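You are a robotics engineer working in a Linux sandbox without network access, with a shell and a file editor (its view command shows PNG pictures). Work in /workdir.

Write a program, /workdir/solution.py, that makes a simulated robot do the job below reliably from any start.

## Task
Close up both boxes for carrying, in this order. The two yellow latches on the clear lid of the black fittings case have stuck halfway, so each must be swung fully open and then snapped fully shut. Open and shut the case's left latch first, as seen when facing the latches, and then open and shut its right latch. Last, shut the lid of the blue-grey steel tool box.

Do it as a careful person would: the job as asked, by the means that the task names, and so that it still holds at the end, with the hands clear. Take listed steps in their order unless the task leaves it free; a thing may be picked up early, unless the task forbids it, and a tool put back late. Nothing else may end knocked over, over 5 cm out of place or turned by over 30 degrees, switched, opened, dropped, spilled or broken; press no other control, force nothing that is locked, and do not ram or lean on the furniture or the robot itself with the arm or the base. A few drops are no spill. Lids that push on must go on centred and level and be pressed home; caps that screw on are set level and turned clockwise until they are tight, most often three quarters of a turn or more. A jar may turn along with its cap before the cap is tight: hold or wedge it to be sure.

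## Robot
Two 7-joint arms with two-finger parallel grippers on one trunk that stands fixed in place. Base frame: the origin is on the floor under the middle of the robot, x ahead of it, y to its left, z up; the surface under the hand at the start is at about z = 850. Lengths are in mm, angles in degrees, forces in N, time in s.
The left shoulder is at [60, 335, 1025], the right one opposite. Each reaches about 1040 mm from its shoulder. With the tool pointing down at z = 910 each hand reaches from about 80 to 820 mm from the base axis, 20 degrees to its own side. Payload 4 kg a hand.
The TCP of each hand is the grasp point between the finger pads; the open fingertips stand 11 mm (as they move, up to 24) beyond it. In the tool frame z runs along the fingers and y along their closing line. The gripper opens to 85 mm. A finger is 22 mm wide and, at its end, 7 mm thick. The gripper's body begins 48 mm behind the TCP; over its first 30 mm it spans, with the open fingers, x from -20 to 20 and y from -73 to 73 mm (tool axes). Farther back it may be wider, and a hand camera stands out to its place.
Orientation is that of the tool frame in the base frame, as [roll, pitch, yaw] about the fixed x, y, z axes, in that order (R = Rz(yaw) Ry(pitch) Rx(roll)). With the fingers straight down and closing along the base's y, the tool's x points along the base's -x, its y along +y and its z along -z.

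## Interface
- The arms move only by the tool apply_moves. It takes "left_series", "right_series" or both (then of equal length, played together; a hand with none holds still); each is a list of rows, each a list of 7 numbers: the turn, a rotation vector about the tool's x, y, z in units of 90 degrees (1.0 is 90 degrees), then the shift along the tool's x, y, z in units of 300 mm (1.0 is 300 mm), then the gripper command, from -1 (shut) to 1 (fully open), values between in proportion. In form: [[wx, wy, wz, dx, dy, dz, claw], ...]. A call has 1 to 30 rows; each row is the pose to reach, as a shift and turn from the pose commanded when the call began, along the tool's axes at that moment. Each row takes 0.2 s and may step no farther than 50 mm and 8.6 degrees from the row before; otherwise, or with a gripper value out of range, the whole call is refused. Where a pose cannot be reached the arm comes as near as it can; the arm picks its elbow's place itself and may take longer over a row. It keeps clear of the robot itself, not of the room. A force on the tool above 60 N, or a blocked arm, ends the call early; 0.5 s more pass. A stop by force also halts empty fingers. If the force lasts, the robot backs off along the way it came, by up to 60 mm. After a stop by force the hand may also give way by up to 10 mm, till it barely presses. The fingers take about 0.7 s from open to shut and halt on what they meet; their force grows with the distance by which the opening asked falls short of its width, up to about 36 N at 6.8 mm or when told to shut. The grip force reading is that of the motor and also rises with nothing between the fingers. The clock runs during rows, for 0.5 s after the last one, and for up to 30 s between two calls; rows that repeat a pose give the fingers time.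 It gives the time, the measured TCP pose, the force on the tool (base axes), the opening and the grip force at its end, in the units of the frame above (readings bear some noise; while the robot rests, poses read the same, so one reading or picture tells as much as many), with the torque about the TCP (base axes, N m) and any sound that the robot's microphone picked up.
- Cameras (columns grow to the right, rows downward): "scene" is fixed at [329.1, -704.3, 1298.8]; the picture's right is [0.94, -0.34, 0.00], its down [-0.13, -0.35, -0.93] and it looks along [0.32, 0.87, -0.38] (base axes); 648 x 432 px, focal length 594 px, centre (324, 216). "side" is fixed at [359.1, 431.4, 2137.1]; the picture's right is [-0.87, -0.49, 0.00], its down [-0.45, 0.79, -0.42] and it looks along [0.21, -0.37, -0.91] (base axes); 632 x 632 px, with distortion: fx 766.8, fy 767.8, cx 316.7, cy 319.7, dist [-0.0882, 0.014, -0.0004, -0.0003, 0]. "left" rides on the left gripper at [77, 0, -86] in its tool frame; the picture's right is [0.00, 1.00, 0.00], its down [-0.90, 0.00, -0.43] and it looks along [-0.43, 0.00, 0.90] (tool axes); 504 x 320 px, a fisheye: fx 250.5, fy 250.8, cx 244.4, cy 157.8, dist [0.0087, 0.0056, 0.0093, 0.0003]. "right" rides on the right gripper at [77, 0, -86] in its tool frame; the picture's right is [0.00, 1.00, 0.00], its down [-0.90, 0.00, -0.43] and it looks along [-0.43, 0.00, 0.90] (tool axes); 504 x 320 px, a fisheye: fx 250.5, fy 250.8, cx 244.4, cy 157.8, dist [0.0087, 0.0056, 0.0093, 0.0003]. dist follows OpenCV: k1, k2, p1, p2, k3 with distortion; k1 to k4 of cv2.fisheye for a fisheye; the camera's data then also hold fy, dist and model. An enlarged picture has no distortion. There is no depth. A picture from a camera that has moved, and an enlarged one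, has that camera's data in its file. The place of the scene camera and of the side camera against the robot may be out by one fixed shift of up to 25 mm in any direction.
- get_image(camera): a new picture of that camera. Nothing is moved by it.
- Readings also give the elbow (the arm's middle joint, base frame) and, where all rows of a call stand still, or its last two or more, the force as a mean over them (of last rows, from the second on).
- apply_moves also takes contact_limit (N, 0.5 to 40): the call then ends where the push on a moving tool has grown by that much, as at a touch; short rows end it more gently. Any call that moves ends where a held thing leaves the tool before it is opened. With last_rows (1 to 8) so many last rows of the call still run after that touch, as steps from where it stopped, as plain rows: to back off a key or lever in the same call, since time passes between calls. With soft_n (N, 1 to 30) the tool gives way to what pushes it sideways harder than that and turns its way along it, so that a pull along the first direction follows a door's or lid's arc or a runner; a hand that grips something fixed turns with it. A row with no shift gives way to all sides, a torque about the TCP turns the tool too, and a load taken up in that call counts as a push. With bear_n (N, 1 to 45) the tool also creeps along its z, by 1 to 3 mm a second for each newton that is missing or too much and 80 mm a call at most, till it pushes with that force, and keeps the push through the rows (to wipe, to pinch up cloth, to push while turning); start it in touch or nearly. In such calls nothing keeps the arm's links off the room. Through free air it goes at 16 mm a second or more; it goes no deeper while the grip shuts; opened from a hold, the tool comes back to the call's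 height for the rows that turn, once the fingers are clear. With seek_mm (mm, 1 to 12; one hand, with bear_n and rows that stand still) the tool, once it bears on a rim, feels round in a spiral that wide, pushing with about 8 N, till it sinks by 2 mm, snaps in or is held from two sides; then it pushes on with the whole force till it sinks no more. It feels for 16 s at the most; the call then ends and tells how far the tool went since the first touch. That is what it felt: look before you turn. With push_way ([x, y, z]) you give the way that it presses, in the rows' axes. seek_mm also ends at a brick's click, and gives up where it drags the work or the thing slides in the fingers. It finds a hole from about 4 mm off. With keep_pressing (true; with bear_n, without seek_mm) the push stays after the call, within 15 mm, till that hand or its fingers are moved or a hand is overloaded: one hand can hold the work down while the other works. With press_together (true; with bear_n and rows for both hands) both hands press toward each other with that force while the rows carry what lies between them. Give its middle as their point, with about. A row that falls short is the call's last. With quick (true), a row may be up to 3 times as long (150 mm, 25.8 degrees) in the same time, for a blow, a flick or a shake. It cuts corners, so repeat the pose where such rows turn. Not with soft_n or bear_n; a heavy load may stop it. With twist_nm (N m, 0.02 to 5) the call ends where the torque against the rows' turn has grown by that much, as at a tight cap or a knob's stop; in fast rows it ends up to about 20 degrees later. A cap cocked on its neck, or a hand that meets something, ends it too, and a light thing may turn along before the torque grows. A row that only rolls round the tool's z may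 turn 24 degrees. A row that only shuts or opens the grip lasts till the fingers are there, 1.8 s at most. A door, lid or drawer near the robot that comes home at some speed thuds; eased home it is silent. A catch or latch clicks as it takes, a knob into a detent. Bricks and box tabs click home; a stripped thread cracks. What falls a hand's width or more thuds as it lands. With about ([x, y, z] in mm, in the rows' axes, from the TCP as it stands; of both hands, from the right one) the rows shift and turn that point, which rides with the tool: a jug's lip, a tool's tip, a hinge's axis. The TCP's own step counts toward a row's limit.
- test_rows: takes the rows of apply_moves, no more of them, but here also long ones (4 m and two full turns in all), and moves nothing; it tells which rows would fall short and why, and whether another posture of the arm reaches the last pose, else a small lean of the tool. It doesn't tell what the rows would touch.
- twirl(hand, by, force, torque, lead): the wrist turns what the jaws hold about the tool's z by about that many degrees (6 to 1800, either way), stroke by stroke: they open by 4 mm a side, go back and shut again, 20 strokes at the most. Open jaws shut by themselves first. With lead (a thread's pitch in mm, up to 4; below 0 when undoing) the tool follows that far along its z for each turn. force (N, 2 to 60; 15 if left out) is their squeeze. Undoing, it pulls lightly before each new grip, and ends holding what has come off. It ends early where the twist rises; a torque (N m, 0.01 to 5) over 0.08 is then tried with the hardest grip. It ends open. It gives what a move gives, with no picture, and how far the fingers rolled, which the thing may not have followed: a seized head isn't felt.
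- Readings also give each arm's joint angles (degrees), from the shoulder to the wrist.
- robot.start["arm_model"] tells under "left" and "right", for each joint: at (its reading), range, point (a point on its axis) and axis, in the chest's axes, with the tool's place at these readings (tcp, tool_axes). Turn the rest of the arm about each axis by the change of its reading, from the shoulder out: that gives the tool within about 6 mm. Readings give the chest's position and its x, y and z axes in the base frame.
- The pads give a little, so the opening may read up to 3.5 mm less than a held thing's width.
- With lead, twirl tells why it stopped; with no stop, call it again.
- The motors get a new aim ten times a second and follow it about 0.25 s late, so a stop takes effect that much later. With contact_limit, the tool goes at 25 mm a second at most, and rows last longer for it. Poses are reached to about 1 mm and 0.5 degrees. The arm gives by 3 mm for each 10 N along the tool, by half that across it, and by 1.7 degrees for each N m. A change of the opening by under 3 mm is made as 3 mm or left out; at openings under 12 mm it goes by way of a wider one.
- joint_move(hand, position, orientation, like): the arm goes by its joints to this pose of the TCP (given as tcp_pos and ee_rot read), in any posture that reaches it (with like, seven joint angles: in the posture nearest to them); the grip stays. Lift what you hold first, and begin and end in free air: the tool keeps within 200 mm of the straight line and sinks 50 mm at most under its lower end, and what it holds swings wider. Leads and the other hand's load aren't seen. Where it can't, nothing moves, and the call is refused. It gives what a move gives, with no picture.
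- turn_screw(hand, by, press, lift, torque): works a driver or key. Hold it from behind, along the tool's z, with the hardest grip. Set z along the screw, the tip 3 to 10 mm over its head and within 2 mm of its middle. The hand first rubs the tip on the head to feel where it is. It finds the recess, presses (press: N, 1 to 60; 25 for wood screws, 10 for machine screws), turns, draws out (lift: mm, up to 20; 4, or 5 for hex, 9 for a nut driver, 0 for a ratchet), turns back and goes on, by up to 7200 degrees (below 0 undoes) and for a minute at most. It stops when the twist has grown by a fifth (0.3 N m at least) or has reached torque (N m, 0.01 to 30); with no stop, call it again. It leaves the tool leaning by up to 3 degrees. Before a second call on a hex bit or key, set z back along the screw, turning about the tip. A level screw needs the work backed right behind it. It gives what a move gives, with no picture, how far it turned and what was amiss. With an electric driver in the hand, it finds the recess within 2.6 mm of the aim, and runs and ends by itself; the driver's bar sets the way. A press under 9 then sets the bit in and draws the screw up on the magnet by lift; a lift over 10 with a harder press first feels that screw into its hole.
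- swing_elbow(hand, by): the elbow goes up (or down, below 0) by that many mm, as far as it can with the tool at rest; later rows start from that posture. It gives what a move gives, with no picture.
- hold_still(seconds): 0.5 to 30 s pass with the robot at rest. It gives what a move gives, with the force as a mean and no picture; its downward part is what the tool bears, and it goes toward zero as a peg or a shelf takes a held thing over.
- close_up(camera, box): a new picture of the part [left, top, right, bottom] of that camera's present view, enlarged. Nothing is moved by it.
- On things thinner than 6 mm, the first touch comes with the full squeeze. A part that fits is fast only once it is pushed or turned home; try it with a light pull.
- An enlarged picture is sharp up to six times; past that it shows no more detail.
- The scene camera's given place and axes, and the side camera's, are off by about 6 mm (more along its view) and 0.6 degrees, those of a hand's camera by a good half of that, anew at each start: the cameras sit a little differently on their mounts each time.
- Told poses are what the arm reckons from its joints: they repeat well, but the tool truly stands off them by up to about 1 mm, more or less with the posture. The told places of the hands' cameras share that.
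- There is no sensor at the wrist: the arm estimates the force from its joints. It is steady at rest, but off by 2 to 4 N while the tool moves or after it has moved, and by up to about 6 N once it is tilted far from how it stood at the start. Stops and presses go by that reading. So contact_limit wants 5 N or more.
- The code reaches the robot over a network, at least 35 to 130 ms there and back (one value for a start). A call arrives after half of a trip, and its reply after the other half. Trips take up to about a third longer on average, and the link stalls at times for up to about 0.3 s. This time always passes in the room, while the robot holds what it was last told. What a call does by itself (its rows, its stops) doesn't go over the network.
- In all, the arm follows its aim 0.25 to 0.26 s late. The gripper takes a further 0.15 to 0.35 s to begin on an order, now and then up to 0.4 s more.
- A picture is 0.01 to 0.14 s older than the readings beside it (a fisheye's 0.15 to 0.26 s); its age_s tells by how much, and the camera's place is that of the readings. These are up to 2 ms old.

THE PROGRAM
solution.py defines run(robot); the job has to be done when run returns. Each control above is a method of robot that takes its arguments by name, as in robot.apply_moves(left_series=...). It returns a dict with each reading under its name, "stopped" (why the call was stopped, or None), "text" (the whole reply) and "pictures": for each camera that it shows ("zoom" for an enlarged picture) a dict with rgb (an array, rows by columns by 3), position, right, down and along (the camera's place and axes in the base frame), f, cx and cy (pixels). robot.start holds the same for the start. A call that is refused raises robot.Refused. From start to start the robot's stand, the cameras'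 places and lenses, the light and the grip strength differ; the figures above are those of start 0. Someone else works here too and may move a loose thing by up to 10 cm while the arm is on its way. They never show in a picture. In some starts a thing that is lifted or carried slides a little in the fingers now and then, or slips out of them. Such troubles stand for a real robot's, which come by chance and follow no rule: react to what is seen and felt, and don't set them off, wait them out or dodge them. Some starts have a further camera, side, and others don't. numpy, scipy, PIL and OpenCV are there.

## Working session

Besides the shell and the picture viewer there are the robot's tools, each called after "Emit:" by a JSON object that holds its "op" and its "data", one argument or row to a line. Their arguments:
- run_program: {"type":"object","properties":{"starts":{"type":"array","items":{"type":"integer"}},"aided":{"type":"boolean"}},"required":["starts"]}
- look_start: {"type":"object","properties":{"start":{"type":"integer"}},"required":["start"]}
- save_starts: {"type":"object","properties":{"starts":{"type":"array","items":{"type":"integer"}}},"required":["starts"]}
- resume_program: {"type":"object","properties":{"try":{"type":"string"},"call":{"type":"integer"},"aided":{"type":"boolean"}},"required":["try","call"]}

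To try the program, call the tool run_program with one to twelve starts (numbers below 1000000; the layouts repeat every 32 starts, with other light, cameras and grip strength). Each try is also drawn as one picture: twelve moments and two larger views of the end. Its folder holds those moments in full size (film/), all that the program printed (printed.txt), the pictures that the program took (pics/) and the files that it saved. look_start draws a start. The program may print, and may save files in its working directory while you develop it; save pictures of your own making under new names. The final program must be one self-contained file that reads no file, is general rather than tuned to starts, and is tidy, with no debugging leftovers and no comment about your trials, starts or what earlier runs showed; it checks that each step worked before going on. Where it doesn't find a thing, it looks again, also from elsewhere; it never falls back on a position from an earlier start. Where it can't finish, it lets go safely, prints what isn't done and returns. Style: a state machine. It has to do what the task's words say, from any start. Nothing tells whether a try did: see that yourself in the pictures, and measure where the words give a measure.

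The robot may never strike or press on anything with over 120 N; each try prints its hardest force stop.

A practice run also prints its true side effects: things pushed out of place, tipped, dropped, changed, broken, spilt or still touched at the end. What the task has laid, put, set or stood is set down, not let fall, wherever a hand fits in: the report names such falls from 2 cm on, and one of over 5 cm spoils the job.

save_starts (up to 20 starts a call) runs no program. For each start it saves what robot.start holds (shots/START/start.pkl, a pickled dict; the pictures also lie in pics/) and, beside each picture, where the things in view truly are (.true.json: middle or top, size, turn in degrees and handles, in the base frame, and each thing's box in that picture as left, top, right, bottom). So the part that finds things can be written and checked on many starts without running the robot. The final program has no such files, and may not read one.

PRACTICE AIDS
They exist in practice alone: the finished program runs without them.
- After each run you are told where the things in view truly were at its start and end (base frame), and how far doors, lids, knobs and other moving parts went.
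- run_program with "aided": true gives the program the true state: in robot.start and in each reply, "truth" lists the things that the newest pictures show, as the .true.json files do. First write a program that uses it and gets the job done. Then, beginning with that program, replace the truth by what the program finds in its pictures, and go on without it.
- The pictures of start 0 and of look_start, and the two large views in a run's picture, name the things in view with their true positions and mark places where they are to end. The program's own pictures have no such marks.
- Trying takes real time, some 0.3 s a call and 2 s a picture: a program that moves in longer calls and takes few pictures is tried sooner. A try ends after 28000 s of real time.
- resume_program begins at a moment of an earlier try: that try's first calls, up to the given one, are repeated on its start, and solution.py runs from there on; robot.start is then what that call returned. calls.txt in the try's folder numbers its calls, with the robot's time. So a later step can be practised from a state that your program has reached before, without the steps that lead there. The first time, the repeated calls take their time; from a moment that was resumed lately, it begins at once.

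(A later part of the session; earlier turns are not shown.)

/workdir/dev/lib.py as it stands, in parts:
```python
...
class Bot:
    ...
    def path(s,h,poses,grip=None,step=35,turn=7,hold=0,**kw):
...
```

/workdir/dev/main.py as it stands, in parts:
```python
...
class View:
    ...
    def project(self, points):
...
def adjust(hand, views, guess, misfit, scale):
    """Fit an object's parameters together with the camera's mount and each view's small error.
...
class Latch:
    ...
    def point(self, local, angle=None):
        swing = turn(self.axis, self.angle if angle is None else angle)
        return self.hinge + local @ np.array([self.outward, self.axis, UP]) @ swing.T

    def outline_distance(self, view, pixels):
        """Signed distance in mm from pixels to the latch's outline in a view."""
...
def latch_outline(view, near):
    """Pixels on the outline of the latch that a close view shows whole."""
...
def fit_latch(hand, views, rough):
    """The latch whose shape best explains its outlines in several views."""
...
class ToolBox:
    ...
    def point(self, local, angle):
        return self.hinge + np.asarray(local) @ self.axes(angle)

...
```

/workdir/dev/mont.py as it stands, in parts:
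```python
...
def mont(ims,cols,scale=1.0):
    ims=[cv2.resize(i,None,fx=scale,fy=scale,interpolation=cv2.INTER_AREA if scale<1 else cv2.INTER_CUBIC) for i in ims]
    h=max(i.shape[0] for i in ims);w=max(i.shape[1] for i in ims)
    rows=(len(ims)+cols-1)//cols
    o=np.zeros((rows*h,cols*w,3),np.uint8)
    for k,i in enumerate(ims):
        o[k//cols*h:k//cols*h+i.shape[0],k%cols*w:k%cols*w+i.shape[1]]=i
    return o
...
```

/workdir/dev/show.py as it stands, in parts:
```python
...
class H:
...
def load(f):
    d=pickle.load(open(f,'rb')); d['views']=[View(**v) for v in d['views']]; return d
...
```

```bash
cd /workdir; sed -n 420,1000p dev/main.py
```

```text
    boxes = [replace(box, angle=angle) for angle in np.arange(0.0, LID_TRAVEL + 1.0, 1.5)]
    return max(boxes, key=lambda b: sum(edge_support(v, g, b, reach) for v, g in zip(views, greys)))


def settle_box(hand, views, greys, box, reaches):
    """Draw the box onto the edges in the views, looking less far for them each time."""
    cameras = [view.corrected(hand.mount) for view in views]
    for reach in reaches:
        matches = [match_edges(camera, grey, box, reach) for camera, grey in zip(cameras, greys)]
        edge_points = {}

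        def misfit(x, index, view):
            key = x.tobytes()
            if key not in edge_points:
                edge_points[key] = ToolBox(x[:3], x[3], x[4]).edge_points()[0]
            chosen, pixels, across, strength = matches[index]
            off = ((view.project(edge_points[key][chosen]) - pixels) * across).sum(1) * strength
            on_bench = (x[2] - BENCH_Z - BOX_HINGE_HEIGHT) * 0.3
            return np.append(off * view.mm_per_pixel(box.hinge), on_bench)

        x, cameras, mount = adjust(hand, views, [*box.hinge, box.heading, box.angle], misfit, max(0.7, reach / 3))
        box = ToolBox(x[:3], x[3], x[4])
    return box, [edge_support(camera, grey, box, 1.0) for camera, grey in zip(cameras, greys)], mount


def rim_candidates(view, count):
    """Likely places (middle, heading) of a rectangle the size of the box's rim."""
    cell, size = 2.5, 480
    corner = np.array([150.0, -400.0, BENCH_Z + BOX_HINGE_HEIGHT + BOX_RIM])
    grey = brightness(view.plan(corner, (size, size), cell))
    length, width = round(2 * BOX_HALF_LENGTH / cell), round((BOX_FRONT - BOX_BACK) / cell)

    def opposite_sides(image, side, apart):
        lines = np.abs(cv2.blur(cv2.Sobel(image, cv2.CV_32F, 1, 0), (1, 11)))
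        lines = cv2.dilate(lines / (lines + 0.3), np.ones((1, 3), np.uint8))
        lines = cv2.blur(lines - cv2.blur(lines, (21, 1)), (1, side))
        return np.roll(lines, apart // 2, 1), np.roll(lines, -(apart // 2), 1)

    found = []
    for heading in np.arange(-90.0, 90.0, 1.5):
        warp = cv2.getRotationMatrix2D((size / 2, size / 2), -heading, 1.0)
        image = cv2.warpAffine(grey, warp, (size, size), borderMode=cv2.BORDER_REPLICATE)
        sides = [*opposite_sides(image, length, width),
                 *(side.T for side in opposite_sides(np.ascontiguousarray(image.T), width, length))]
        score = np.mean(sides, 0) + np.min(sides, 0)
        for _ in range(3):
            _, value, _, at = cv2.minMaxLoc(score)
            cv2.circle(score, at, 8, -1.0, -1)
            column, row = cv2.invertAffineTransform(warp) @ [*at, 1.0]
            found.append((value, corner + np.array([row, column, 0.0]) * cell, heading))
    kept = []
    for _, middle, heading in sorted(found, key=lambda entry: -entry[0]):
        if all(np.linalg.norm(middle - m) > 15.0 or abs(heading - h) > 6.0 for m, h in kept):
            kept.append((middle, heading))
    return kept[:count]


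def find_tool_box(hand, view):
    """Rough place of the tool box in one wide view."""
    camera, grey = view.corrected(hand.mount), brightness(view.rgb)
    boxes = []
    for middle, long_way in rim_candidates(camera, 8):
        for heading in (long_way, long_way + 180.0):
            hinge = middle + level(heading + 90.0) * (BOX_BACK + BOX_FRONT) / 2 - UP * BOX_RIM
            boxes.append(best_lid_angle([camera], [grey], ToolBox(hinge, heading, 0.0), 4.0))
    boxes.sort(key=lambda box: -edge_support(camera, grey, box, 4.0))
    box, support, _ = max((settle_box(hand, [view], [grey], box, (6.0, 3.0)) for box in boxes[:4]),
                          key=lambda fit: fit[1][0])
    return box if support[0] > 0.4 else None


def fit_tool_box(hand, views, rough):
    greys = [brightness(view.rgb) for view in views]
    box = best_lid_angle([view.corrected(hand.mount) for view in views], greys, rough, 5.0)
    box, support, mount = settle_box(hand, views, greys, box, (10.0, 6.0, 4.0, 2.5, 1.5))
    if min(support) < 0.3:
        raise Trouble("the views of the tool box do not agree")
    hand.mount, hand.mount_weight = mount
    return box


def box_is_there(view, box):
    """Whether the box as it was measured fits a view better than it does when shifted."""
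    grey = brightness(view.rgb)
    shifted = [edge_support(view, grey, replace(box, hinge=box.hinge + level(way) * 9.0), 2.0)
               for way in range(0, 360, 45)]
    return edge_support(view, grey, box, 2.0) > max(1.3 * np.median(shifted), max(shifted))


def box_views(box):
    """For each wanted view, poses from the best to the most easily reached, all above the open lid."""
    middle = box.point([0.0, 50.0, 50.0], 0.0)

    def pose(aside, dip):
        axes = aim(box.heading + aside, dip)
        return raised(placed(middle, axes, np.array([-75.0, 0.0, 310.0])), box.hinge[2] + 250.0)

    return [[pose(aside * part, 45.0 + (dip - 45.0) * part) for part in (1.0, 0.75, 0.5, 0.25, 0.0)]
            for aside, dip in ((25.0, 35.0), (0.0, 55.0), (-45.0, 30.0))]


def lid_pose(box, angle, slant):
    """The pose that holds the handle's bar at this angle of the lid.

    The fingers slant along the bar. They turn less than the lid does, so the
    bar rolls between them and the wrist stays on the hinge's side.
    """
    along, _, outward = box.axes(angle - np.interp(angle, (0.0, LID_TRAVEL), (-30.0, 20.0)))
    fingers = along * np.cos(np.radians(slant)) - outward * np.sin(np.radians(slant))
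    return placed(box.point(HANDLE, angle), tool_axes(fingers, outward), np.array([0.0, 0.0, 14.0]))


def lid_path(box, slant):
    return [lid_pose(box, angle, slant) for angle in np.linspace(box.angle, min(box.angle, 4.0), 30)]


# ---------------------------------------------------------------- the arms

class Arm:
    """An arm's kinematics, to choose postures that stay clear of its limits."""

    def __init__(self, start, name):
        model = start["arm_model"][name]
        chest, origin = np.array(start["chest axes"]), np.array(start["chest position"])
        self.rest, self.range = np.array(model["at"]), np.array(model["range"])
        self.points = np.array(model["point"]) @ chest + origin
        self.axes = unit(np.array(model["axis"])) @ chest
        self.tool = np.array(model["tcp"]) @ chest + origin, (np.array(model["tool_axes"]) @ chest).T
        self.side = np.sign(self.points[1, 1])

    def forward(self, joints):
        """The tool's pose, and a point on each joint's axis with that axis."""
        spin, shift, points, axes = np.eye(3), np.zeros(3), [], []
        turns = turn(self.axes, (joints - self.rest)[:, None])
        for joint_turn, point, axis in zip(turns, self.points, self.axes):
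            points.append(spin @ point + shift)
            axes.append(spin @ axis)
            spin, shift = spin @ joint_turn, shift + spin @ (point - joint_turn @ point)
        return (spin @ self.tool[0] + shift, spin @ self.tool[1]), np.array(points), np.array(axes)

    def solve(self, joints, pose, rounds):
        for _ in range(rounds):
            tool, points, axes = self.forward(joints)
            error = np.append((pose[0] - tool[0]) / 300.0, Rotation.from_matrix(pose[1] @ tool[1].T).as_rotvec())
            if np.abs(error).max() < 1e-3:
                return joints
            jacobian = np.hstack([np.cross(axes, tool[0] - points) / 300.0, axes]).T
            step = np.degrees(jacobian.T @ np.linalg.solve(jacobian @ jacobian.T + 1e-3 * np.eye(6), error))
            joints = joints + step * min(1.0, 20.0 / np.abs(step).max())
        return None

    def ease(self, joints):
        """Above 0 where the joints are off their stops and singularities, and the elbow is up on its own side."""
        _, points, axes = self.forward(joints)
        jacobian = np.hstack([np.cross(axes, points[5] - points) / 300.0, axes])
        room = np.minimum(joints - self.range[:, 0], self.range[:, 1] - joints)
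        ahead, aside, height = points[3] * [1.0, self.side, 1.0]
        elbow = min(ahead + 100.0, aside - 60.0, 720.0 - aside, height - 1120.0)
        return min(room[0::2].min() / 2, room[1::2].min() * 2, elbow / 5,
                   np.linalg.svd(jacobian, compute_uv=False)[-1] * 150.0)

    def ease_along(self, joints, poses):
        """The least ease on the way through the poses."""
        least = np.inf
        for pose in in_steps(self.forward(joints)[0], poses, 25.0, 6.0):
            joints = self.solve(joints, pose, 12)
            if joints is None:
                return -np.inf
            least = min(least, self.ease(joints))
            if least < 0.0:
                break
        return least

    def best_posture(self, poses, near):
        """Joints at the first pose, not far from near, from which the others are easily followed, with that ease."""
        wrist = backed(poses[0], 310.0)[0] - self.points[1]
        bearing = np.degrees(np.arctan2(-self.side * wrist[1], wrist[0]))
        postures = []
        for swivel, roll, bend in itertools.product((0.0, 20.0, 45.0, -20.0), (0.0, 80.0, -80.0), (50.0, -50.0)):
            joints = self.solve(np.array([bearing - 1.5 * swivel, 25.0, -swivel, 100.0, roll, bend, -roll]),
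                                poses[0], 40)
            if joints is not None:
                joints = (joints + 180.0) % 360.0 - 180.0
                if all(np.abs(joints - other).max() > 12.0 for other in postures):
                    postures.append(joints)
        return max(((self.ease_along(joints, poses), joints) for joints in postures), default=(-np.inf, None),
                   key=lambda entry: min(entry[0], 22.0) - 0.015 * np.abs(entry[1] - near).sum())


class Hand:
    """Moves one hand, and looks with its camera."""

    EASY, POSSIBLE = 10.0, 2.0
    GIVE = np.array([0.3, 0.3, 0.7])    # somewhat less than the outstretched arm gives, in mm for each N

    def __init__(self, robot, name):
        self.robot, self.name = robot, name
        self.arm = Arm(robot.start, name)
        self.reply = robot.start
        self.target = self.pose
        self.opening = float(np.clip(self.width, 0.0, FULL_OPENING))
        self.clicked = False
        self.lens = None
        self.mount, self.mount_weight = np.zeros(6), np.diag(1.0 / MOUNT_DOUBT)

    def reading(self, key):
        return np.array(self.reply[f"{self.name}_{key}"], float)

    @property
    def pose(self):
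        return self.reading("tcp_pos"), Rotation.from_euler("xyz", self.reading("ee_rot"), degrees=True).as_matrix()

    @property
    def width(self):
        return float(self.reading("width"))

    def push(self, poses, step=40.0, step_angle=7.0, rest=0, **options):
        """Go through the poses; False if a touch or anything else ended the move early."""
        steps = in_steps(self.target, poses, step, step_angle)
        steps += steps[-1:] * rest
        for first in range(0, len(steps), 30):
            part = steps[first:first + 30]
            at, axes = self.target
            rows = [[*(Rotation.from_matrix(axes.T @ turned).as_rotvec() / (np.pi / 2)).tolist(),
                     *((point - at) @ axes / 300.0).tolist(), 2.0 * self.opening / FULL_OPENING - 1.0]
                    for point, turned in part]
            self.reply = self.robot.apply_moves(**{f"{self.name}_series": rows}, **options)
            self.clicked |= "click" in str(self.reply.get("heard", ""))
            if self.reply["stopped"]:
                self.target = self.pose
                return False
            self.target = part[-1]
        return True

    def move(self, poses, **how):
        """Go through free air, and check that the hand arrives."""
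        unhindered = self.push(poses, **how)
        distance, angle = gap(self.pose, poses[-1])
        if not unhindered or distance > 6.0 or angle > 3.0:
            self.target = self.pose
            raise Trouble(f"the {self.name} hand did not get through")

    def trim(self, pose):
        """Take out what the hand still stands off a pose."""
        for _ in range(2):
            if gap(self.pose, pose)[0] > 0.8:
                self.push([(self.target[0] + pose[0] - self.pose[0], self.target[1])], rest=1)

    def grip(self, opening):
        self.opening = opening
        self.push([self.target], rest=5)

    def lean_on(self, pose, force):
        """Touch down at a pose and build up a force on what is there, as far as the arm's give allows."""
        unloaded = self.reading("force")
        self.push([(pose[0] + 4.0 * unit(force), pose[1])], step=2.0)
        for _ in range(8):
            missing = force + self.reading("force") - unloaded
            if np.linalg.norm(missing) < 2.0 or gap(self.pose, self.target)[0] > 20.0:
                break
            shift = np.clip(missing * self.GIVE, -5.0, 5.0)
            if gap(self.pose, pose)[0] > 10.0 or not self.push([(self.target[0] + shift, self.target[1])]):
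                break
        if (unloaded - self.reading("force")) @ unit(force) < np.linalg.norm(force) / 2:
            raise Trouble(f"the {self.name} hand found nothing to press on")

    def rise(self):
        if self.target[0][2] < TRAVEL_Z - 20.0:
            self.push([raised(self.target, TRAVEL_Z)])
            self.target = self.pose

    def can_follow(self, poses, ease):
        return self.arm.ease_along(self.reading("joint angles"), poses) >= ease

    def best_posture(self, poses):
        return self.arm.best_posture(poses, self.reading("joint angles"))

    def take_posture(self, pose, joints):
        """Change posture high above the bench."""
        self.rise()
        angles = Rotation.from_matrix(pose[1]).as_euler("xyz", degrees=True)
        try:
            self.reply = self.robot.joint_move(hand=self.name, position=pose[0].tolist(),
                                               orientation=angles.tolist(), like=joints.tolist())
        except self.robot.Refused as refusal:
            raise Trouble(f"the {self.name} arm cannot change its posture ({refusal})") from refusal
        self.target = self.pose
        if self.reply["stopped"] or gap(self.pose, pose)[0] > 10.0:
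            raise Trouble(f"the {self.name} arm was stopped while changing its posture")

    def prepare(self, paths):
        """Choose the first path that is easily followed, in another posture if need be; gives its index."""
        for index, path in enumerate(paths):
            if self.can_follow(path, self.EASY):
                return index
        plans = [self.best_posture([raised(path[0], TRAVEL_Z), *path]) for path in paths]
        index = max(range(len(paths)), key=lambda i: min(plans[i][0], 2 * self.EASY))
        if plans[index][0] < self.POSSIBLE:
            raise Trouble(f"it is out of the {self.name} arm's reach")
        self.take_posture(raised(paths[index][0], TRAVEL_Z), plans[index][1])
        return index

    def travel(self, pose):
        """Go to a pose above the bench's things by way of the travelling height."""
        self.rise()
        path = [raised(pose, TRAVEL_Z), pose]
        self.prepare([path])
        self.move(path, rest=2)

    def look(self):
        self.lens = View.of(self.robot.get_image(camera=self.name)["pictures"][self.name])
        return self.lens

    def look_closely(self, point, radius):
        """An enlarged picture of what lies within the radius round a point."""
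        at, axes = self.pose
        camera = replace(self.lens or self.look(), position=at + axes @ CAMERA_AT, axes=CAMERA_AXES @ axes.T)
        pixel, half = camera.corrected(self.mount).project(point), radius / camera.mm_per_pixel(point)
        box = np.clip([pixel - half, pixel + half], 0, camera.rgb.shape[1::-1]).astype(int)
        reply = self.robot.close_up(camera=self.name, box=box.ravel().tolist())
        return View.of(reply["pictures"]["zoom"])

    def look_round(self, wanted, point, radius):
        """Enlarged pictures of a point from each of the wanted views that the arm can reach."""
        views = []
        for choices in wanted:
            pose = next((pose for pose in choices if self.can_follow([pose], self.POSSIBLE)), None)
            if pose is not None:
                self.move([pose], rest=2)
                views.append(self.look_closely(point, radius))
        if len(views) < 2:
            raise Trouble(f"the {self.name} hand cannot get enough views")
        return views


# ---------------------------------------------------------------- the job

class Job:
    """The state machine. Each state does one step and names the next state."""

    LATCH_OPEN, LATCH_SHUT, LID_SHUT = LATCH_TRAVEL - 4.0, 3.5, 1.5     # angles that count as done
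    VISITS = {"open_latch": 4, "shut_latch": 4, "lower_lid": 4}         # for each part; other states 12
    PINCH_DIPS, PUSH_DIPS, LID_SLANTS = (50.0, 42.0, 60.0, 34.0, 70.0), (60.0, 66.0, 52.0), (45.0, 55.0, 35.0)

    def __init__(self, robot):
        self.robot = robot
        self.hands = {name: Hand(robot, name) for name in ("left", "right")}
        self.hand = None
        self.to_do = [("left", "open"), ("left", "shut"), ("right", "open"), ("right", "shut"), ("lid", "shut")]
        self.latches, self.box = {}, None
        self.visits = Counter()

    @property
    def part(self):
        return self.to_do[0][0]

    def run(self):
        state = "clear_hands"
        while self.to_do:
            self.visits[state, self.part] += 1
            if self.visits[state, self.part] > self.VISITS.get(state, 12):
                break
            try:
                state = getattr(self, state)()
            except (Trouble, self.robot.Refused) as trouble:
                print(f"{state.replace('_', ' ')}: {trouble}")
                self.let_go()
                state = "clear_hands"
        for hand in self.hands.values():
            self.park(hand)
        for part, goal in self.to_do:
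            print("Not done:", goal, "the", "tool box's lid" if part == "lid" else f"{part} latch")
        if not self.to_do:
            print("Both latches were swung open and snapped shut, and the tool box's lid is shut.")

    def let_go(self):
        """Loosen the working hand's grip and draw it back along its fingers."""
        hand = self.hand
        if hand is not None and hand.target[0][2] < BENCH_Z + 280.0:
            if hand.opening == 0.0 and hand.width > 3.0:
                hand.grip(min(hand.width + 14.0, FULL_OPENING))
            hand.push([backed(hand.target, 50.0)], step=15.0)

    def park(self, hand):
        try:
            hand.travel((np.array([470.0, 370.0 * hand.arm.side, TRAVEL_Z]), aim(0.0, 50.0)))
        except (Trouble, self.robot.Refused) as trouble:
            print(f"parking: {trouble}")

    def work_with(self, name):
        """Make this the working hand, with the other one out of its way."""
        if self.hand not in (None, self.hands[name]):
            self.park(self.hand)
        self.hand = self.hands[name]
        return self.hand

    def survey(self, hand, lookouts, find):
        """Look from one place after another, beginning with a new one each time, until find succeeds."""
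        first = self.visits["survey", self.part] % len(lookouts)
        self.visits["survey", self.part] += 1
        hand.rise()
        hand.opening = FULL_OPENING
        for x, y, dip in lookouts[first:] + lookouts[:first]:
            hand.travel((np.array([x, y, TRAVEL_Z]), aim(0.0, dip)))
            found = find(hand.look())
            if found is not None:
                return found
        raise Trouble("it was not seen from any side")

    # The states.

    def clear_hands(self):
        for hand in self.hands.values():
            if hand is self.hand:
                hand.rise()
            else:
                self.park(hand)
        return "find_box" if self.part == "lid" else "find_case"

    def find_case(self):
        hand = self.work_with("right")
        lookouts = [(470.0, -220.0, 50.0), (420.0, -120.0, 50.0), (520.0, -320.0, 45.0), (520.0, -50.0, 40.0)]
        self.latches = self.survey(hand, lookouts, lambda view: find_latch_pair(view.corrected(hand.mount)))
        return "go_to_latch"

    def go_to_latch(self):
        latch = self.latches[self.part]
        paths = [opening_path(replace(latch, angle=LATCH_TRAVEL / 2), dip)[::5] for dip in self.PINCH_DIPS]
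        ease = {name: min(Hand.EASY, max(self.hands[name].best_posture(path)[0] for path in paths))
                for name in ("right", "left")}
        self.work_with(max(ease, key=ease.get)).travel(latch_views(latch)[0][-1])
        return "measure_latch"

    def measure_latch(self):
        hand, latch = self.hand, self.latches[self.part]
        hand.opening = FULL_OPENING
        hand.prepare([[latch_views(latch)[0][-1]]])
        views = hand.look_round(latch_views(latch), latch.point(LATCH_MIDDLE), 48.0)
        latch = self.latches[self.part] = fit_latch(hand, views, latch)
        if self.to_do[0][1] == "open":
            if latch.angle < self.LATCH_OPEN:
                return "open_latch"
            self.to_do.pop(0)
        if latch.angle > self.LATCH_SHUT:
            return "shut_latch"
        self.to_do.pop(0)
        return "find_box" if self.part == "lid" else "find_case"

    def come_to_latch(self, paths, opening):
        """Bring the fingers near the start of one of the paths, and give that path."""
        hand, latch = self.hand, self.latches[self.part]
        ways_in = [[raised(backed(path[0], 25.0), latch.hinge[2] + 70.0), backed(path[0], 25.0)] for path in paths]
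        index = hand.prepare([way_in + path for way_in, path in zip(ways_in, paths)])
        hand.opening = opening
        hand.move(ways_in[index][:1], rest=3)
        hand.move(ways_in[index][1:], rest=2, contact_limit=12.0)
        hand.trim(ways_in[index][1])
        return paths[index]

    def check_latch(self):
        hand, latch = self.hand, self.latches[self.part]
        if not latch_is_there(hand.look_closely(latch.point(LATCH_MIDDLE), 40.0).corrected(hand.mount), latch):
            raise Trouble("the latch has moved")

    def hold_case(self, helper):
        """Hold the case down and draw it against the coming push, so that it neither slides nor jolts."""
        latch = self.latches[self.part]
        poses = holding_poses(latch, self.hands[self.part].arm.side, helper.arm.side)
        pose = poses[helper.prepare([[raised(pose, TRAVEL_Z), pose] for pose in poses])]
        helper.opening = 0.0
        helper.move([raised(pose, TRAVEL_Z), raised(pose, pose[0][2] + 12.0)], rest=2)
        helper.lean_on(pose, 6.0 * latch.outward - 19.0 * UP)

    def leave_latch(self):
        clear = backed(self.hand.target, 35.0)
        self.hand.push([clear, raised(clear, self.latches[self.part].hinge[2] + 75.0)], step=20.0)

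    def open_latch(self):
        hand = self.hand
        path = self.come_to_latch([opening_path(self.latches[self.part], dip) for dip in self.PINCH_DIPS], 56.0)
        self.check_latch()
        hand.move(path[:1], step=4.0, rest=1, contact_limit=9.0)
        hand.trim(path[0])
        hand.grip(0.0)
        if not 20.0 < hand.width < 46.0:
            raise Trouble("the fingers missed the latch")
        hand.push(path[1:], rest=2, contact_limit=25.0)
        hand.grip(58.0)
        self.leave_latch()
        return "measure_latch"

    def shut_latch(self):
        hand, latch = self.hand, self.latches[self.part]
        path = self.come_to_latch([closing_path(latch, dip) for dip in self.PUSH_DIPS], 0.0)
        helper = next(other for other in self.hands.values() if other is not hand)
        self.hold_case(helper)
        self.check_latch()
        hand.clicked = False
        hand.push(path, step=4.0, contact_limit=20.0)
        press = -0.33 * latch.outward - 0.94 * UP   # mostly down on the lip, which the bench takes
        while not hand.clicked:
            if np.linalg.norm(hand.reading("force")) > 45.0 or gap(hand.pose, hand.target)[0] > 26.0 or hand.target[0][2] < path[-1][0][2] - 30.0:
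                break
            if not hand.push([(hand.target[0] + 2.0 * press, hand.target[1])]):
                break
        self.leave_latch()
        helper.push([helper.pose, raised(helper.pose, helper.pose[0][2] + 15.0)], step=5.0)
        self.park(helper)
        return "measure_latch"

    def find_box(self):
        hand = self.work_with("left")
        lookouts = [(500.0, 180.0, 42.0), (480.0, 290.0, 45.0), (500.0, 60.0, 42.0), (420.0, 200.0, 50.0)]
        self.box = self.survey(hand, lookouts, lambda view: find_tool_box(hand, view))
        return "measure_box"

    def measure_box(self):
        hand = self.hand
        hand.opening = FULL_OPENING
        hand.travel(box_views(self.box)[0][-1])
        views = hand.look_round(box_views(self.box), self.box.point([0.0, 50.0, 50.0], 0.0), 240.0)
        self.box = fit_tool_box(hand, views, self.box)
        if self.box.angle > self.LID_SHUT:
            return "lower_lid"
        self.to_do.pop(0)
        return "done"

    def lower_lid(self):
        hand, box = self.hand, self.box
        paths = [lid_path(box, slant) for slant in self.LID_SLANTS]
        ways_in = [[raised(backed(path[0], 55.0), box.hinge[2] + 270.0), backed(path[0], 55.0)] for path in paths]
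        index = hand.prepare([way_in + path for way_in, path in zip(ways_in, paths)])
        path, (above, before) = paths[index], ways_in[index]
        hand.opening = 30.0
        hand.move([above], rest=2)
        hand.move([before], rest=2, contact_limit=12.0)
        hand.trim(before)
        if not box_is_there(hand.look().corrected(hand.mount), box):
            raise Trouble("the tool box has moved")
        hand.move(path[:1], step=4.0, rest=1, contact_limit=9.0)
        hand.trim(path[0])
        hand.grip(0.0)
        if not 2.0 < hand.width < 14.0:
            raise Trouble("the fingers missed the handle")
        if not hand.push(path[1:], contact_limit=30.0):
            raise Trouble("the lid did not come down with the hand")
        hand.push([lid_pose(box, -4.0, self.LID_SLANTS[index])], step=0.4, contact_limit=12.0)
        hand.grip(22.0)
        hand.push([backed(hand.target, 50.0)], step=15.0)
        return "measure_box"


def run(robot):
    Job(robot).run()
```

```bash
cd /workdir; cp dev/main.py solution.py; cat dev/hook.py; echo ------; cat dev/cheat.py; echo ------; cat dev/show.py; echo ------; cat dev/ev_find.py; echo -----; cat dev/mont.py; ls runs/020_start4 runs/011_start1; du -sh runs
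```

```text
# ======== practice wrapper ========
import pickle as _pk, time as _time
np.set_printoptions(precision=1, suppress=True, linewidth=200)
_S={'truth':{}, 'n':0, 't':0}
class _Spy:
    def __init__(s,r): s._r=r; s.start=r.start; s.Refused=r.Refused
    def __getattr__(s,k):
        f=getattr(s._r,k)
        def g(**kw):
            o=f(**kw); _S['t']=o.get('t',_S['t'])
            if o.get('pictures'):
                for t in o.get('truth',[]): _S['truth'][t['name']]=t
            if o.get('stopped') or o.get('heard'): print('   [%s %s] %s | %s'%(k,o.get('t'),(o.get('stopped') or '')[:110],o.get('heard')))
            return o
        return g
def _save(kind,**kw):
    _S['n']+=1; _pk.dump(dict(kw,truth=dict(_S['truth'])),open('D%02d_%s.pkl'%(_S['n'],kind),'wb'))
def _v(v): return dict(v.__dict__)
def _terr(o):
    c=[t for t in _S['truth'].values() if 'pivot' in t and ('latch' in t['name'] or 'lid' in t['name'])]
    if not c: return ''
    t=min(c,key=lambda t:np.linalg.norm(t['pivot']-o.hinge)); return 'ERR %s true %.1f'%(o.hinge-t['pivot'],t['now'])
def _wrap_fit(name):
    f=globals()[name]
    def g(hand,views,rough):
        _save(name,views=[_v(v) for v in views],rough=dict(rough.__dict__),hand=hand.name); t0=_time.process_time()
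        o=f(hand,views,rough); print('  ',name,hand.name,len(views),o.hinge,'hd %.1f ang %.1f'%(o.heading,o.angle),_terr(o),'mount',hand.mount[:3],'rough off',rough.hinge-o.hinge,'cpu %.0f'%(_time.process_time()-t0)); return o
    globals()[name]=g
_wrap_fit('fit_latch'); _wrap_fit('fit_tool_box')
def _wrap_there(name):
    f=globals()[name]
    def g(view,o):
        _save(name,views=[_v(view)],obj=dict(o.__dict__)); return f(view,o)
    globals()[name]=g
_wrap_there('latch_is_there'); _wrap_there('box_is_there')
_flp=find_latch_pair
def find_latch_pair(view):
    _save('pair',views=[_v(view)]); return _flp(view)
_ftb=find_tool_box
def find_tool_box(hand,view):
    _save('findbox',views=[_v(view)]); return _ftb(hand,view)
_push=Hand.push
def _p(self,poses,**kw):
    o=_push(self,poses,**kw); F=self.reading('force')
    if gap(self.pose,self.target)[0]>2.5 or (self.opening==0 and self.width>1): print('     push',self.name[0],'t%.0f'%_S['t'],self.pose[0],'off',self.pose[0]-self.target[0],'F',F,'w',self.width,'other',np.array(self.reply[('left' if self.name=='right' else 'right')+'_force']),np.array(self.reply[('left' if self.name=='right' else 'right')+'_tcp_pos']))
    return o
Hand.push=_p
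_tp=Hand.take_posture
def _t(self,pose,j): print('     posture',self.name,pose[0],j.round()); return _tp(self,pose,j)
Hand.take_posture=_t
for _n in 'clear_hands find_case go_to_latch measure_latch open_latch shut_latch find_box measure_box lower_lid'.split():
    def _mk(n,f):
        def g(self): print(n,self.part,'t',_S['t']); return f(self)
        return g
    setattr(Job,_n,_mk(_n,getattr(Job,_n)))
def run(robot):
    j=Job(_Spy(robot)); j.run()
    if 'truth' in robot.start and _TEE:
        x0=[t for t in robot.start['truth'] if 'right case latch' in t['name']][0]['pivot']
        h=j.work_with('left'); h.travel((np.array([x0[0]+270,x0[1]+300,1000]),aim(-20,35)))
        print('TEES',[(t['name'][:8],t['centre'][2],t['tilt']) for t in robot.get_image(camera='left')['truth'] if 'tee' in t['name'] and t['centre'][2]>875])
_TEE=True
------
def _cheat(name,cls):
    def g(hand,views,rough):
        _save(name,views=[_v(v) for v in views],rough=dict(rough.__dict__),hand=hand.name)
        c=[t for t in _S['truth'].values() if 'pivot' in t and ('latch' in t['name'] or 'lid' in t['name'])]
        t=min(c,key=lambda t:np.linalg.norm(t['pivot']-rough.hinge)); a=t['axis']
        hd=np.degrees(np.arctan2(-a[0],a[1])) if cls is Latch else np.degrees(np.arctan2(-a[1],-a[0]))
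        print('   truth',t['pivot'],t['now'],'%.1f'%hd); return cls(np.array(t['pivot']),hd,t['now'])
    globals()[name]=g
_cheat('fit_latch',Latch); _cheat('fit_tool_box',ToolBox)
for _n in ('latch_is_there','box_is_there'):
    def _mk(f): return lambda v,o: (f(v,o),True)[1]
    globals()[_n]=_mk(globals()[_n])
------
import sys,pickle,time; sys.path.insert(0,'dev')
from main import *
from mont import mont
np.set_printoptions(precision=1, suppress=True, linewidth=200)
class H:
    def __init__(s): s.mount=np.zeros(6); s.mount_weight=np.diag(1/MOUNT_DOUBT)
def load(f):
    d=pickle.load(open(f,'rb')); d['views']=[View(**v) for v in d['views']]; return d
if __name__=='__main__':
    ims=[]
    for f in sys.argv[3:]:
        d=load(f)
        for v in d['views']:
            im=v.rgb[...,::-1].copy()
            if 'fit_latch' in f:
                try:
                    for u in latch_outline(v,d['rough']['hinge']): cv2.circle(im,tuple(int(a) for a in u),2,(255,0,0),-1)
                except Trouble as e: print(e)
            ims.append(im)
    cv2.imwrite('dev/m1.png',mont(ims,int(sys.argv[1]),float(sys.argv[2])))
------
import sys,glob,time; sys.path.insert(0,'dev')
from show import *
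from multiprocessing import Pool
def one(f):
    d=load(f); t0=time.process_time(); b=find_tool_box(H(),d['views'][0]); T=d['truth'].get('tool box lid')
    return f'{f[5:]:34s}'+(' none' if b is None else ' err %s hd %.1f ang %.1f (true %.0f) sup %.2f cpu %.0f'%(b.hinge-T['pivot'],b.heading,b.angle,T['now'],edge_support(d['views'][0],brightness(d['views'][0].rgb),b,2.0),time.process_time()-t0))
if __name__=='__main__':
    cv2.setNumThreads(1)
    with Pool(2) as p:
        for s in p.imap(one,sorted(sum((glob.glob(a) for a in sys.argv[1:]),[]))): print(s)
-----
import sys,pickle,numpy as np,cv2
def mont(ims,cols,scale=1.0):
    ims=[cv2.resize(i,None,fx=scale,fy=scale,interpolation=cv2.INTER_AREA if scale<1 else cv2.INTER_CUBIC) for i in ims]
    h=max(i.shape[0] for i in ims);w=max(i.shape[1] for i in ims)
    rows=(len(ims)+cols-1)//cols
    o=np.zeros((rows*h,cols*w,3),np.uint8)
    for k,i in enumerate(ims):
        o[k//cols*h:k//cols*h+i.shape[0],k%cols*w:k%cols*w+i.shape[1]]=i
    return o
if __name__=='__main__':
    out=sys.argv[1];cols=int(sys.argv[2]);sc=float(sys.argv[3])
    ims=[]
    for f in sys.argv[4:]:
        i=cv2.imread(f); cv2.putText(i,f[-28:],(3,14),0,0.45,(0,255,0),1); ims.append(i)
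    cv2.imwrite(out,mont(ims,cols,sc))
runs/011_start1:
D01_pair.pkl
D02_fit_latch.pkl
D03_latch_is_there.pkl
D04_fit_latch.pkl
D05_latch_is_there.pkl
D06_fit_latch.pkl
D07_pair.pkl
D08_fit_latch.pkl
D09_latch_is_there.pkl
D10_fit_latch.pkl
D11_latch_is_there.pkl
D12_fit_latch.pkl
D13_findbox.pkl
D14_fit_tool_box.pkl
D15_box_is_there.pkl
D16_fit_tool_box.pkl
calls.txt
film
film.png
pics
printed.txt
solution.py

runs/020_start4:
D01_pair.pkl
D02_fit_latch.pkl
D03_latch_is_there.pkl
D04_fit_latch.pkl
D05_latch_is_there.pkl
D06_fit_latch.pkl
D07_pair.pkl
D08_fit_latch.pkl
D09_latch_is_there.pkl
D10_fit_latch.pkl
D11_latch_is_there.pkl
D12_fit_latch.pkl
D13_findbox.pkl
D14_fit_tool_box.pkl
D15_box_is_there.pkl
D16_findbox.pkl
D17_fit_tool_box.pkl
calls.txt
film
film.png
pics
printed.txt
solution.py
768M	runs
```

```bash
cd /workdir; python3 dev/show.py 4 0.6 runs/011_start1/D02_fit_latch.pkl runs/011_start1/D04_fit_latch.pkl runs/011_start1/D06_fit_latch.pkl; python3 - <<'E'
import sys; sys.path.insert(0,'dev')
from show import *
d=load('runs/011_start1/D02_fit_latch.pkl')
print(d['views'][0].rgb.shape,d['views'][0].focal); print(d['truth']['left case latch'])
E
ls runs/*/D*fit_latch.pkl | wc -l
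```

```text
(504, 504, 3) [934.8 934.8]
{'name': 'left case latch', 'centre': [638.0, -46.0, 919.0], 'handles': [[624.0, -43.0, 911.0]], 'moves': 'turns', 'axis': [0.18, 0.98, 0.0], 'pivot': [650.0, -48.0, 925.0], 'now': 40.0, 'shut_open': [0.0, 80.0]}
83
```

View /workdir/dev/m1.png

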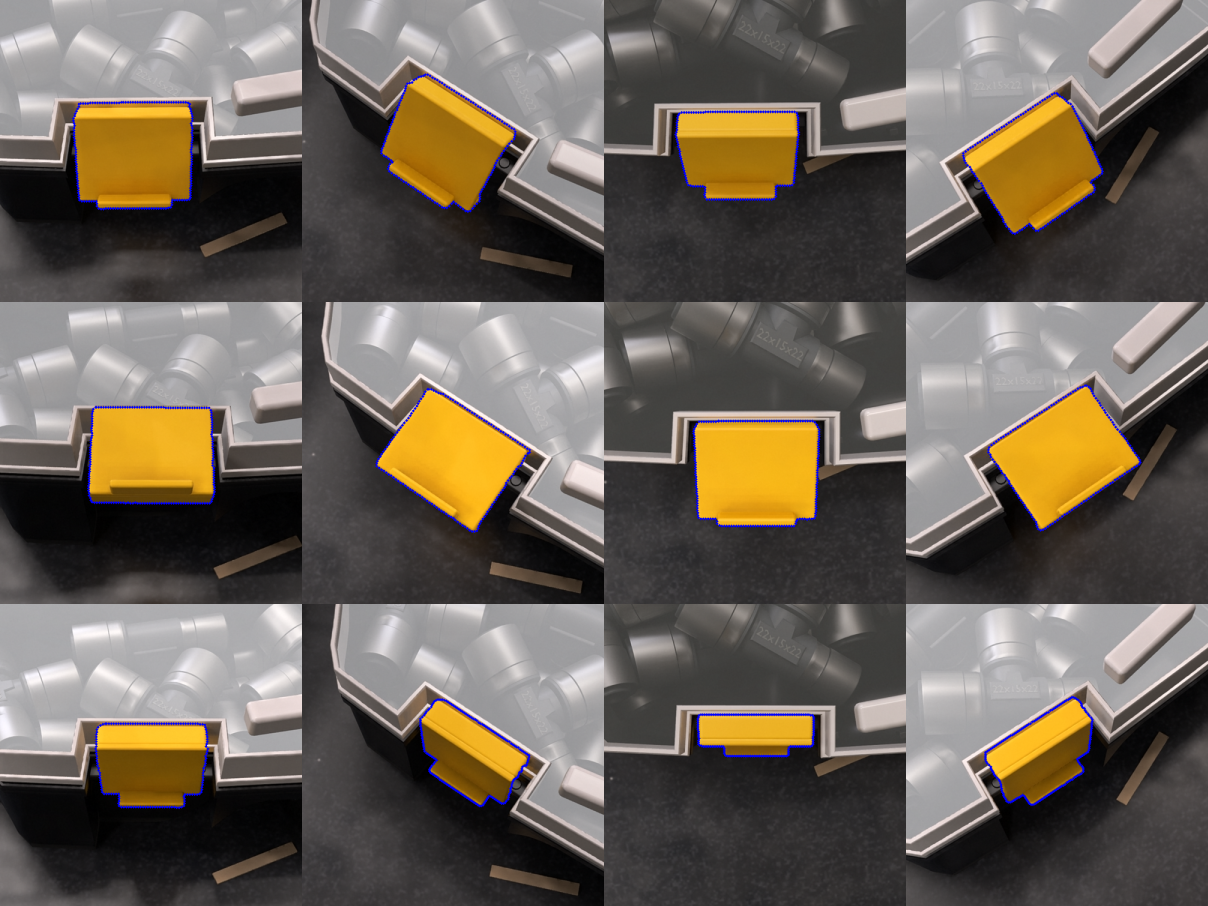

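```bash
cd /workdir; cat > dev/ev_latch.py <<'E'
import sys,glob,time; sys.path.insert(0,'dev')
from show import *
from multiprocessing import Pool
def truth(d,hinge):
    c=[t for t in d['truth'].values() if 'pivot' in t and 'latch' in t['name']]
    t=min(c,key=lambda t:np.linalg.norm(t['pivot']-hinge)); a=t['axis']
    return Latch(np.array(t['pivot']),-10.3 if 'left' in t['name'] else 9.7,t['now'])
def one(run):
    out=[]; hs={'left':H(),'right':H()}
    for f in sorted(glob.glob(run+'/D*fit_latch.pkl')):
        d=load(f); t0=time.process_time(); r=Latch(**d['rough']); T=truth(d,r.hinge); h=hs[d['hand']]
        try:
            l=fit_latch(h,d['views'],r); e=l.hinge-T.hinge
            out.append(f'{f[5:-14]:18s} {d["hand"][0]} {len(d["views"])} true {T.angle:5.1f} err out {e@T.outward:5.1f} ax {e@T.axis:5.1f} z {e[2]:5.1f} hd {l.heading-T.heading:5.1f} ang {l.angle-T.angle:5.1f} mount {h.mount} cpu {time.process_time()-t0:.0f}')
        except Trouble as e: out.append(f'{f[5:-14]:18s} true {T.angle:5.1f} {e}')
    return out
if __name__=='__main__':
    cv2.setNumThreads(1)
    with Pool(2) as p:
        for s in p.imap(one,sorted(sum((glob.glob(a) for a in sys.argv[1:]),[]))):
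            for x in s: print(x)
E
OMP_NUM_THREADS=1 python3 dev/ev_latch.py 'runs/009*' 'runs/010*' 'runs/011*' 
```

```text
009_start0/D02     r 4 true  40.0 err out   3.3 ax  -1.0 z  -0.1 hd  -0.4 ang  -1.2 mount [-3.7 -2.1  0.5 -0.1  0.2  0.1] cpu 3
009_start0/D04     true  79.7 the views of the latch do not agree
009_start0/D06     true  79.7 the views of the latch do not agree
009_start0/D08     true  79.7 the views of the latch do not agree
009_start0/D10     true  79.7 the views of the latch do not agree
009_start0/D12     true  79.7 the views of the latch do not agree
009_start0/D14     true  79.7 the views of the latch do not agree
009_start0/D16     true  79.7 the views of the latch do not agree
009_start0/D18     true  79.7 the views of the latch do not agree
009_start0/D20     true  79.7 the views of the latch do not agree
009_start0/D22     true  79.7 the views of the latch do not agree
009_start0/D24     true  79.7 the views of the latch do not agree
010_start2/D02     r 4 true  40.0 err out   1.6 ax  -0.4 z   1.0 hd  -0.5 ang  -2.1 mount [-0.4 -4.6  5.3 -0.   0.   0. ] cpu 2
010_start2/D04     true  79.8 the views of the latch do not agree
010_start2/D06     r 4 true  -0.0 err out  -1.2 ax  -0.6 z  -1.7 hd  -0.4 ang   2.7 mount [-0.3 -5.5  5.5  0.2 -0.   0.1] cpu 3
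010_start2/D08     r 4 true  39.7 err out   1.3 ax  -1.3 z   0.8 hd   0.1 ang  -1.8 mount [-0.4 -5.6  5.5  0.2 -0.1  0.1] cpu 2
010_start2/D10     true  79.9 the views of the latch do not agree
010_start2/D12     r 4 true  -0.0 err out  -1.0 ax  -1.3 z  -1.0 hd   0.5 ang   2.7 mount [-0.3 -6.   5.5  0.3 -0.   0.1] cpu 3
011_start1/D02     r 4 true  40.0 err out   3.0 ax  -0.1 z  -0.5 hd  -0.3 ang  -2.0 mount [ 0.7 -0.5 -6.9  0.   0.2 -0. ] cpu 2
011_start1/D04     true  79.9 the views of the latch do not agree
011_start1/D06     r 4 true  -0.0 err out   0.6 ax  -0.1 z  -1.8 hd  -0.4 ang   2.1 mount [ 1.  -1.4 -7.6  0.2  0.2 -0. ] cpu 3
011_start1/D08     r 4 true  39.7 err out   2.8 ax   0.1 z   0.3 hd   0.1 ang  -1.8 mount [ 1.1 -1.5 -8.   0.3  0.2 -0. ] cpu 2
011_start1/D10     true  79.9 the views of the latch do not agree
011_start1/D12     r 4 true  -0.0 err out   0.9 ax   0.5 z  -1.4 hd  -0.1 ang   2.4 mount [ 1.2 -2.1 -8.3  0.4  0.3 -0. ] cpu 3
011_start3/D02     r 4 true  40.0 err out   1.5 ax   0.8 z  -0.0 hd  -0.3 ang  -2.0 mount [-0.3 -1.4 -1.1  0.1 -0.1  0. ] cpu 2
011_start3/D04     true  79.8 the views of the latch do not agree
011_start3/D06     r 4 true  -0.0 err out  -1.0 ax   0.8 z  -2.2 hd  -0.2 ang   2.4 mount [-0.8 -2.4 -0.9  0.3 -0.2  0.1] cpu 4
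011_start3/D08     r 4 true  39.6 err out   0.5 ax   0.5 z  -0.1 hd   0.3 ang  -1.8 mount [-0.8 -2.5 -1.1  0.4 -0.2  0.1] cpu 2
011_start3/D10     true  79.9 the views of the latch do not agree
011_start3/D12     r 4 true  -0.0 err out  -2.0 ax   0.2 z  -2.1 hd   0.8 ang   2.5 mount [-0.7 -3.2 -1.2  0.5 -0.2  0. ] cpu 4
011_start4/D02     r 4 true  40.0 err out   2.3 ax   1.0 z   0.9 hd   0.2 ang  -2.3 mount [ 0.1 -1.7  4.3  0.1 -0.1 -0. ] cpu 2
011_start4/D04     true  79.8 the views of the latch do not agree
011_start4/D06     r 4 true  -0.0 err out  -0.1 ax   1.2 z  -1.3 hd  -0.6 ang   1.9 mount [-0.3 -2.4  4.2  0.2 -0.3 -0. ] cpu 2
011_start4/D08     r 4 true  39.6 err out   1.0 ax   1.1 z   0.8 hd  -0.1 ang  -1.8 mount [-0.6 -2.4  4.5  0.3 -0.4 -0.1] cpu 2
011_start4/D10     true  79.9 the views of the latch do not agree
011_start4/D12     r 4 true  -0.0 err out  -0.4 ax   1.5 z  -1.1 hd   0.0 ang   2.2 mount [-0.7 -2.9  4.3  0.4 -0.4 -0.1] cpu 3
011_start5/D02     true  40.0 the views of the latch do not agree
011_start5/D04     true  79.8 the views of the latch do not agree
011_start5/D06     r 4 true  -0.0 err out  -0.7 ax  -1.4 z  -1.1 hd  -0.4 ang   2.3 mount [ 1.7 -1.   2.9  0.2 -0.2 -0. ] cpu 3
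011_start5/D08     r 4 true  39.6 err out   2.7 ax  -0.5 z   0.4 hd   0.2 ang  -2.6 mount [ 1.6 -0.8  2.9  0.2 -0.3 -0.1] cpu 2
011_start5/D10     true  80.0 the views of the latch do not agree
011_start5/D12     r 4 true  -0.0 err out   0.0 ax  -1.4 z  -1.7 hd   0.7 ang   2.4 mount [ 1.5 -1.4  2.7  0.3 -0.3 -0. ] cpu 3
011_start6/D02     r 4 true  40.0 err out   8.1 ax   2.2 z   0.5 hd  -0.1 ang -25.4 mount [ 4.8 -1.  -7.7  0.1 -0.2 -0. ] cpu 3
011_start6/D04     true  79.8 the views of the latch do not agree
011_start6/D06     r 4 true   7.4 err out   1.6 ax   2.7 z  -1.5 hd  -1.4 ang  -0.9 mount [ 4.1 -1.  -6.7  0.2 -0.5  0.1] cpu 3
011_start6/D08     r 4 true   7.4 err out   1.8 ax   2.7 z  -2.0 hd  -2.8 ang  -0.8 mount [ 3.7 -1.2 -6.3  0.2 -0.6  0.1] cpu 3
011_start6/D10     r 4 true   7.5 err out   1.0 ax   2.4 z  -2.2 hd  -4.3 ang  -0.7 mount [ 3.3 -1.5 -6.2  0.3 -0.7  0.2] cpu 3
011_start6/D12     true  -0.0 the latch is not where it was seen
011_start6/D14     true  39.2 the views of the latch do not agree
011_start6/D16     true  80.0 the views of the latch do not agree
011_start6/D18     true  -0.0 the latch is not where it was seen
011_start7/D02     r 4 true  40.0 err out   9.5 ax  -0.2 z   2.5 hd  -0.6 ang -24.5 mount [ 0.1  3.  -9.9  0.3  0.2 -0. ] cpu 4
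011_start7/D04     true  79.8 the views of the latch do not agree
011_start7/D06     true  -0.0 the views of the latch do not agree
011_start7/D08     r 4 true  39.6 err out   3.7 ax   1.0 z   1.7 hd  -1.0 ang  -2.2 mount [ 0.2  3.3 -8.7  0.3  0.2 -0.1] cpu 4
011_start7/D10     true  80.0 the views of the latch do not agree
011_start7/D12     r 4 true  -0.0 err out   1.1 ax   1.2 z  -0.4 hd  -0.3 ang   0.5 mount [ 0.1  3.4 -7.9  0.3  0.2 -0. ] cpu 4
```

```bash
cd /workdir; cat > dev/ov.py <<'E'
import sys; sys.path.insert(0,'dev')
from ev_latch import *
import main
def draw(v,l,sc=1):
    im=cv2.resize(v.rgb[...,::-1],None,fx=sc,fy=sc,interpolation=cv2.INTER_CUBIC)
    for corners in v.project(l.point(main.LATCH_CORNERS)):
        h=cv2.convexHull((((corners+0.5)*sc-0.5)*16).astype(np.int32))
        cv2.polylines(im,[h],True,(255,0,0),1,cv2.LINE_AA,4)
    return im
if __name__=='__main__':
    ims=[]
    for f in sys.argv[1:]:
        d=load(f); T=truth(d,d['rough']['hinge'])
        outl=[latch_outline(v,T.hinge) for v in d['views']]
        def misfit(x,i,v): return np.append(Latch(x[:3],T.heading,T.angle).outline_distance(v,outl[i]),(x[:3]-T.hinge))
        x=T.hinge
        for s in (3,1,0.3): x,cams,m=adjust(H(),d['views'],x,misfit,s)
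        print(x-T.hinge,m[0])
        for c in cams: ims.append(draw(c,Latch(x,T.heading,T.angle))[90:420,70:430])
    cv2.imwrite('dev/m1.png',mont(ims,4,1.0))
E
python3 dev/ov.py runs/011_start1/D02_fit_latch.pkl runs/011_start1/D04_fit_latch.pkl runs/011_start1/D06_fit_latch.pkl
```

```text
[-2.6  0.1 -0. ] [ 0.9 -1.3 -8.   0.2  0.1  0.2]
[-2.2  0.  -0. ] [ 0.6 -0.  -8.5 -0.1  0.   0.3]
[-0.1 -0.  -0.1] [ 0.7  1.8 -6.8 -1.   0.1  0.2]
```

View /workdir/dev/m1.png

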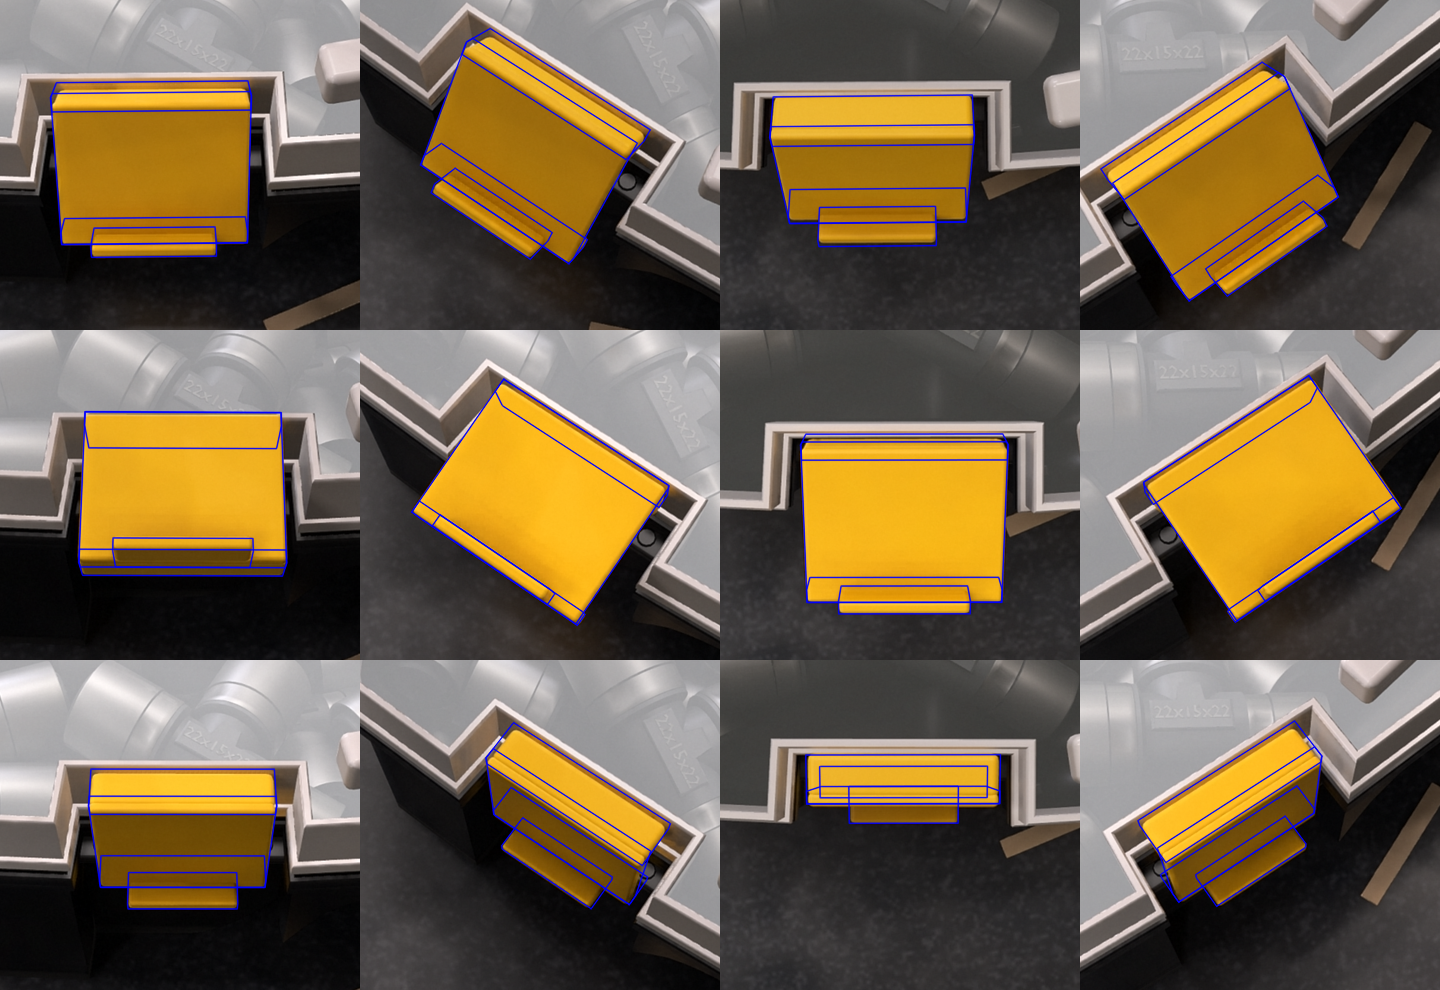

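```bash
cd /workdir; python3 dev/show.py 6 0.5 runs/011_start5/D0[24]_fit_latch.pkl runs/011_start6/D0[246]_fit_latch.pkl runs/011_start7/D0[246]_fit_latch.pkl runs/009_start0/D04_fit_latch.pkl
```

```text
(no output)
```

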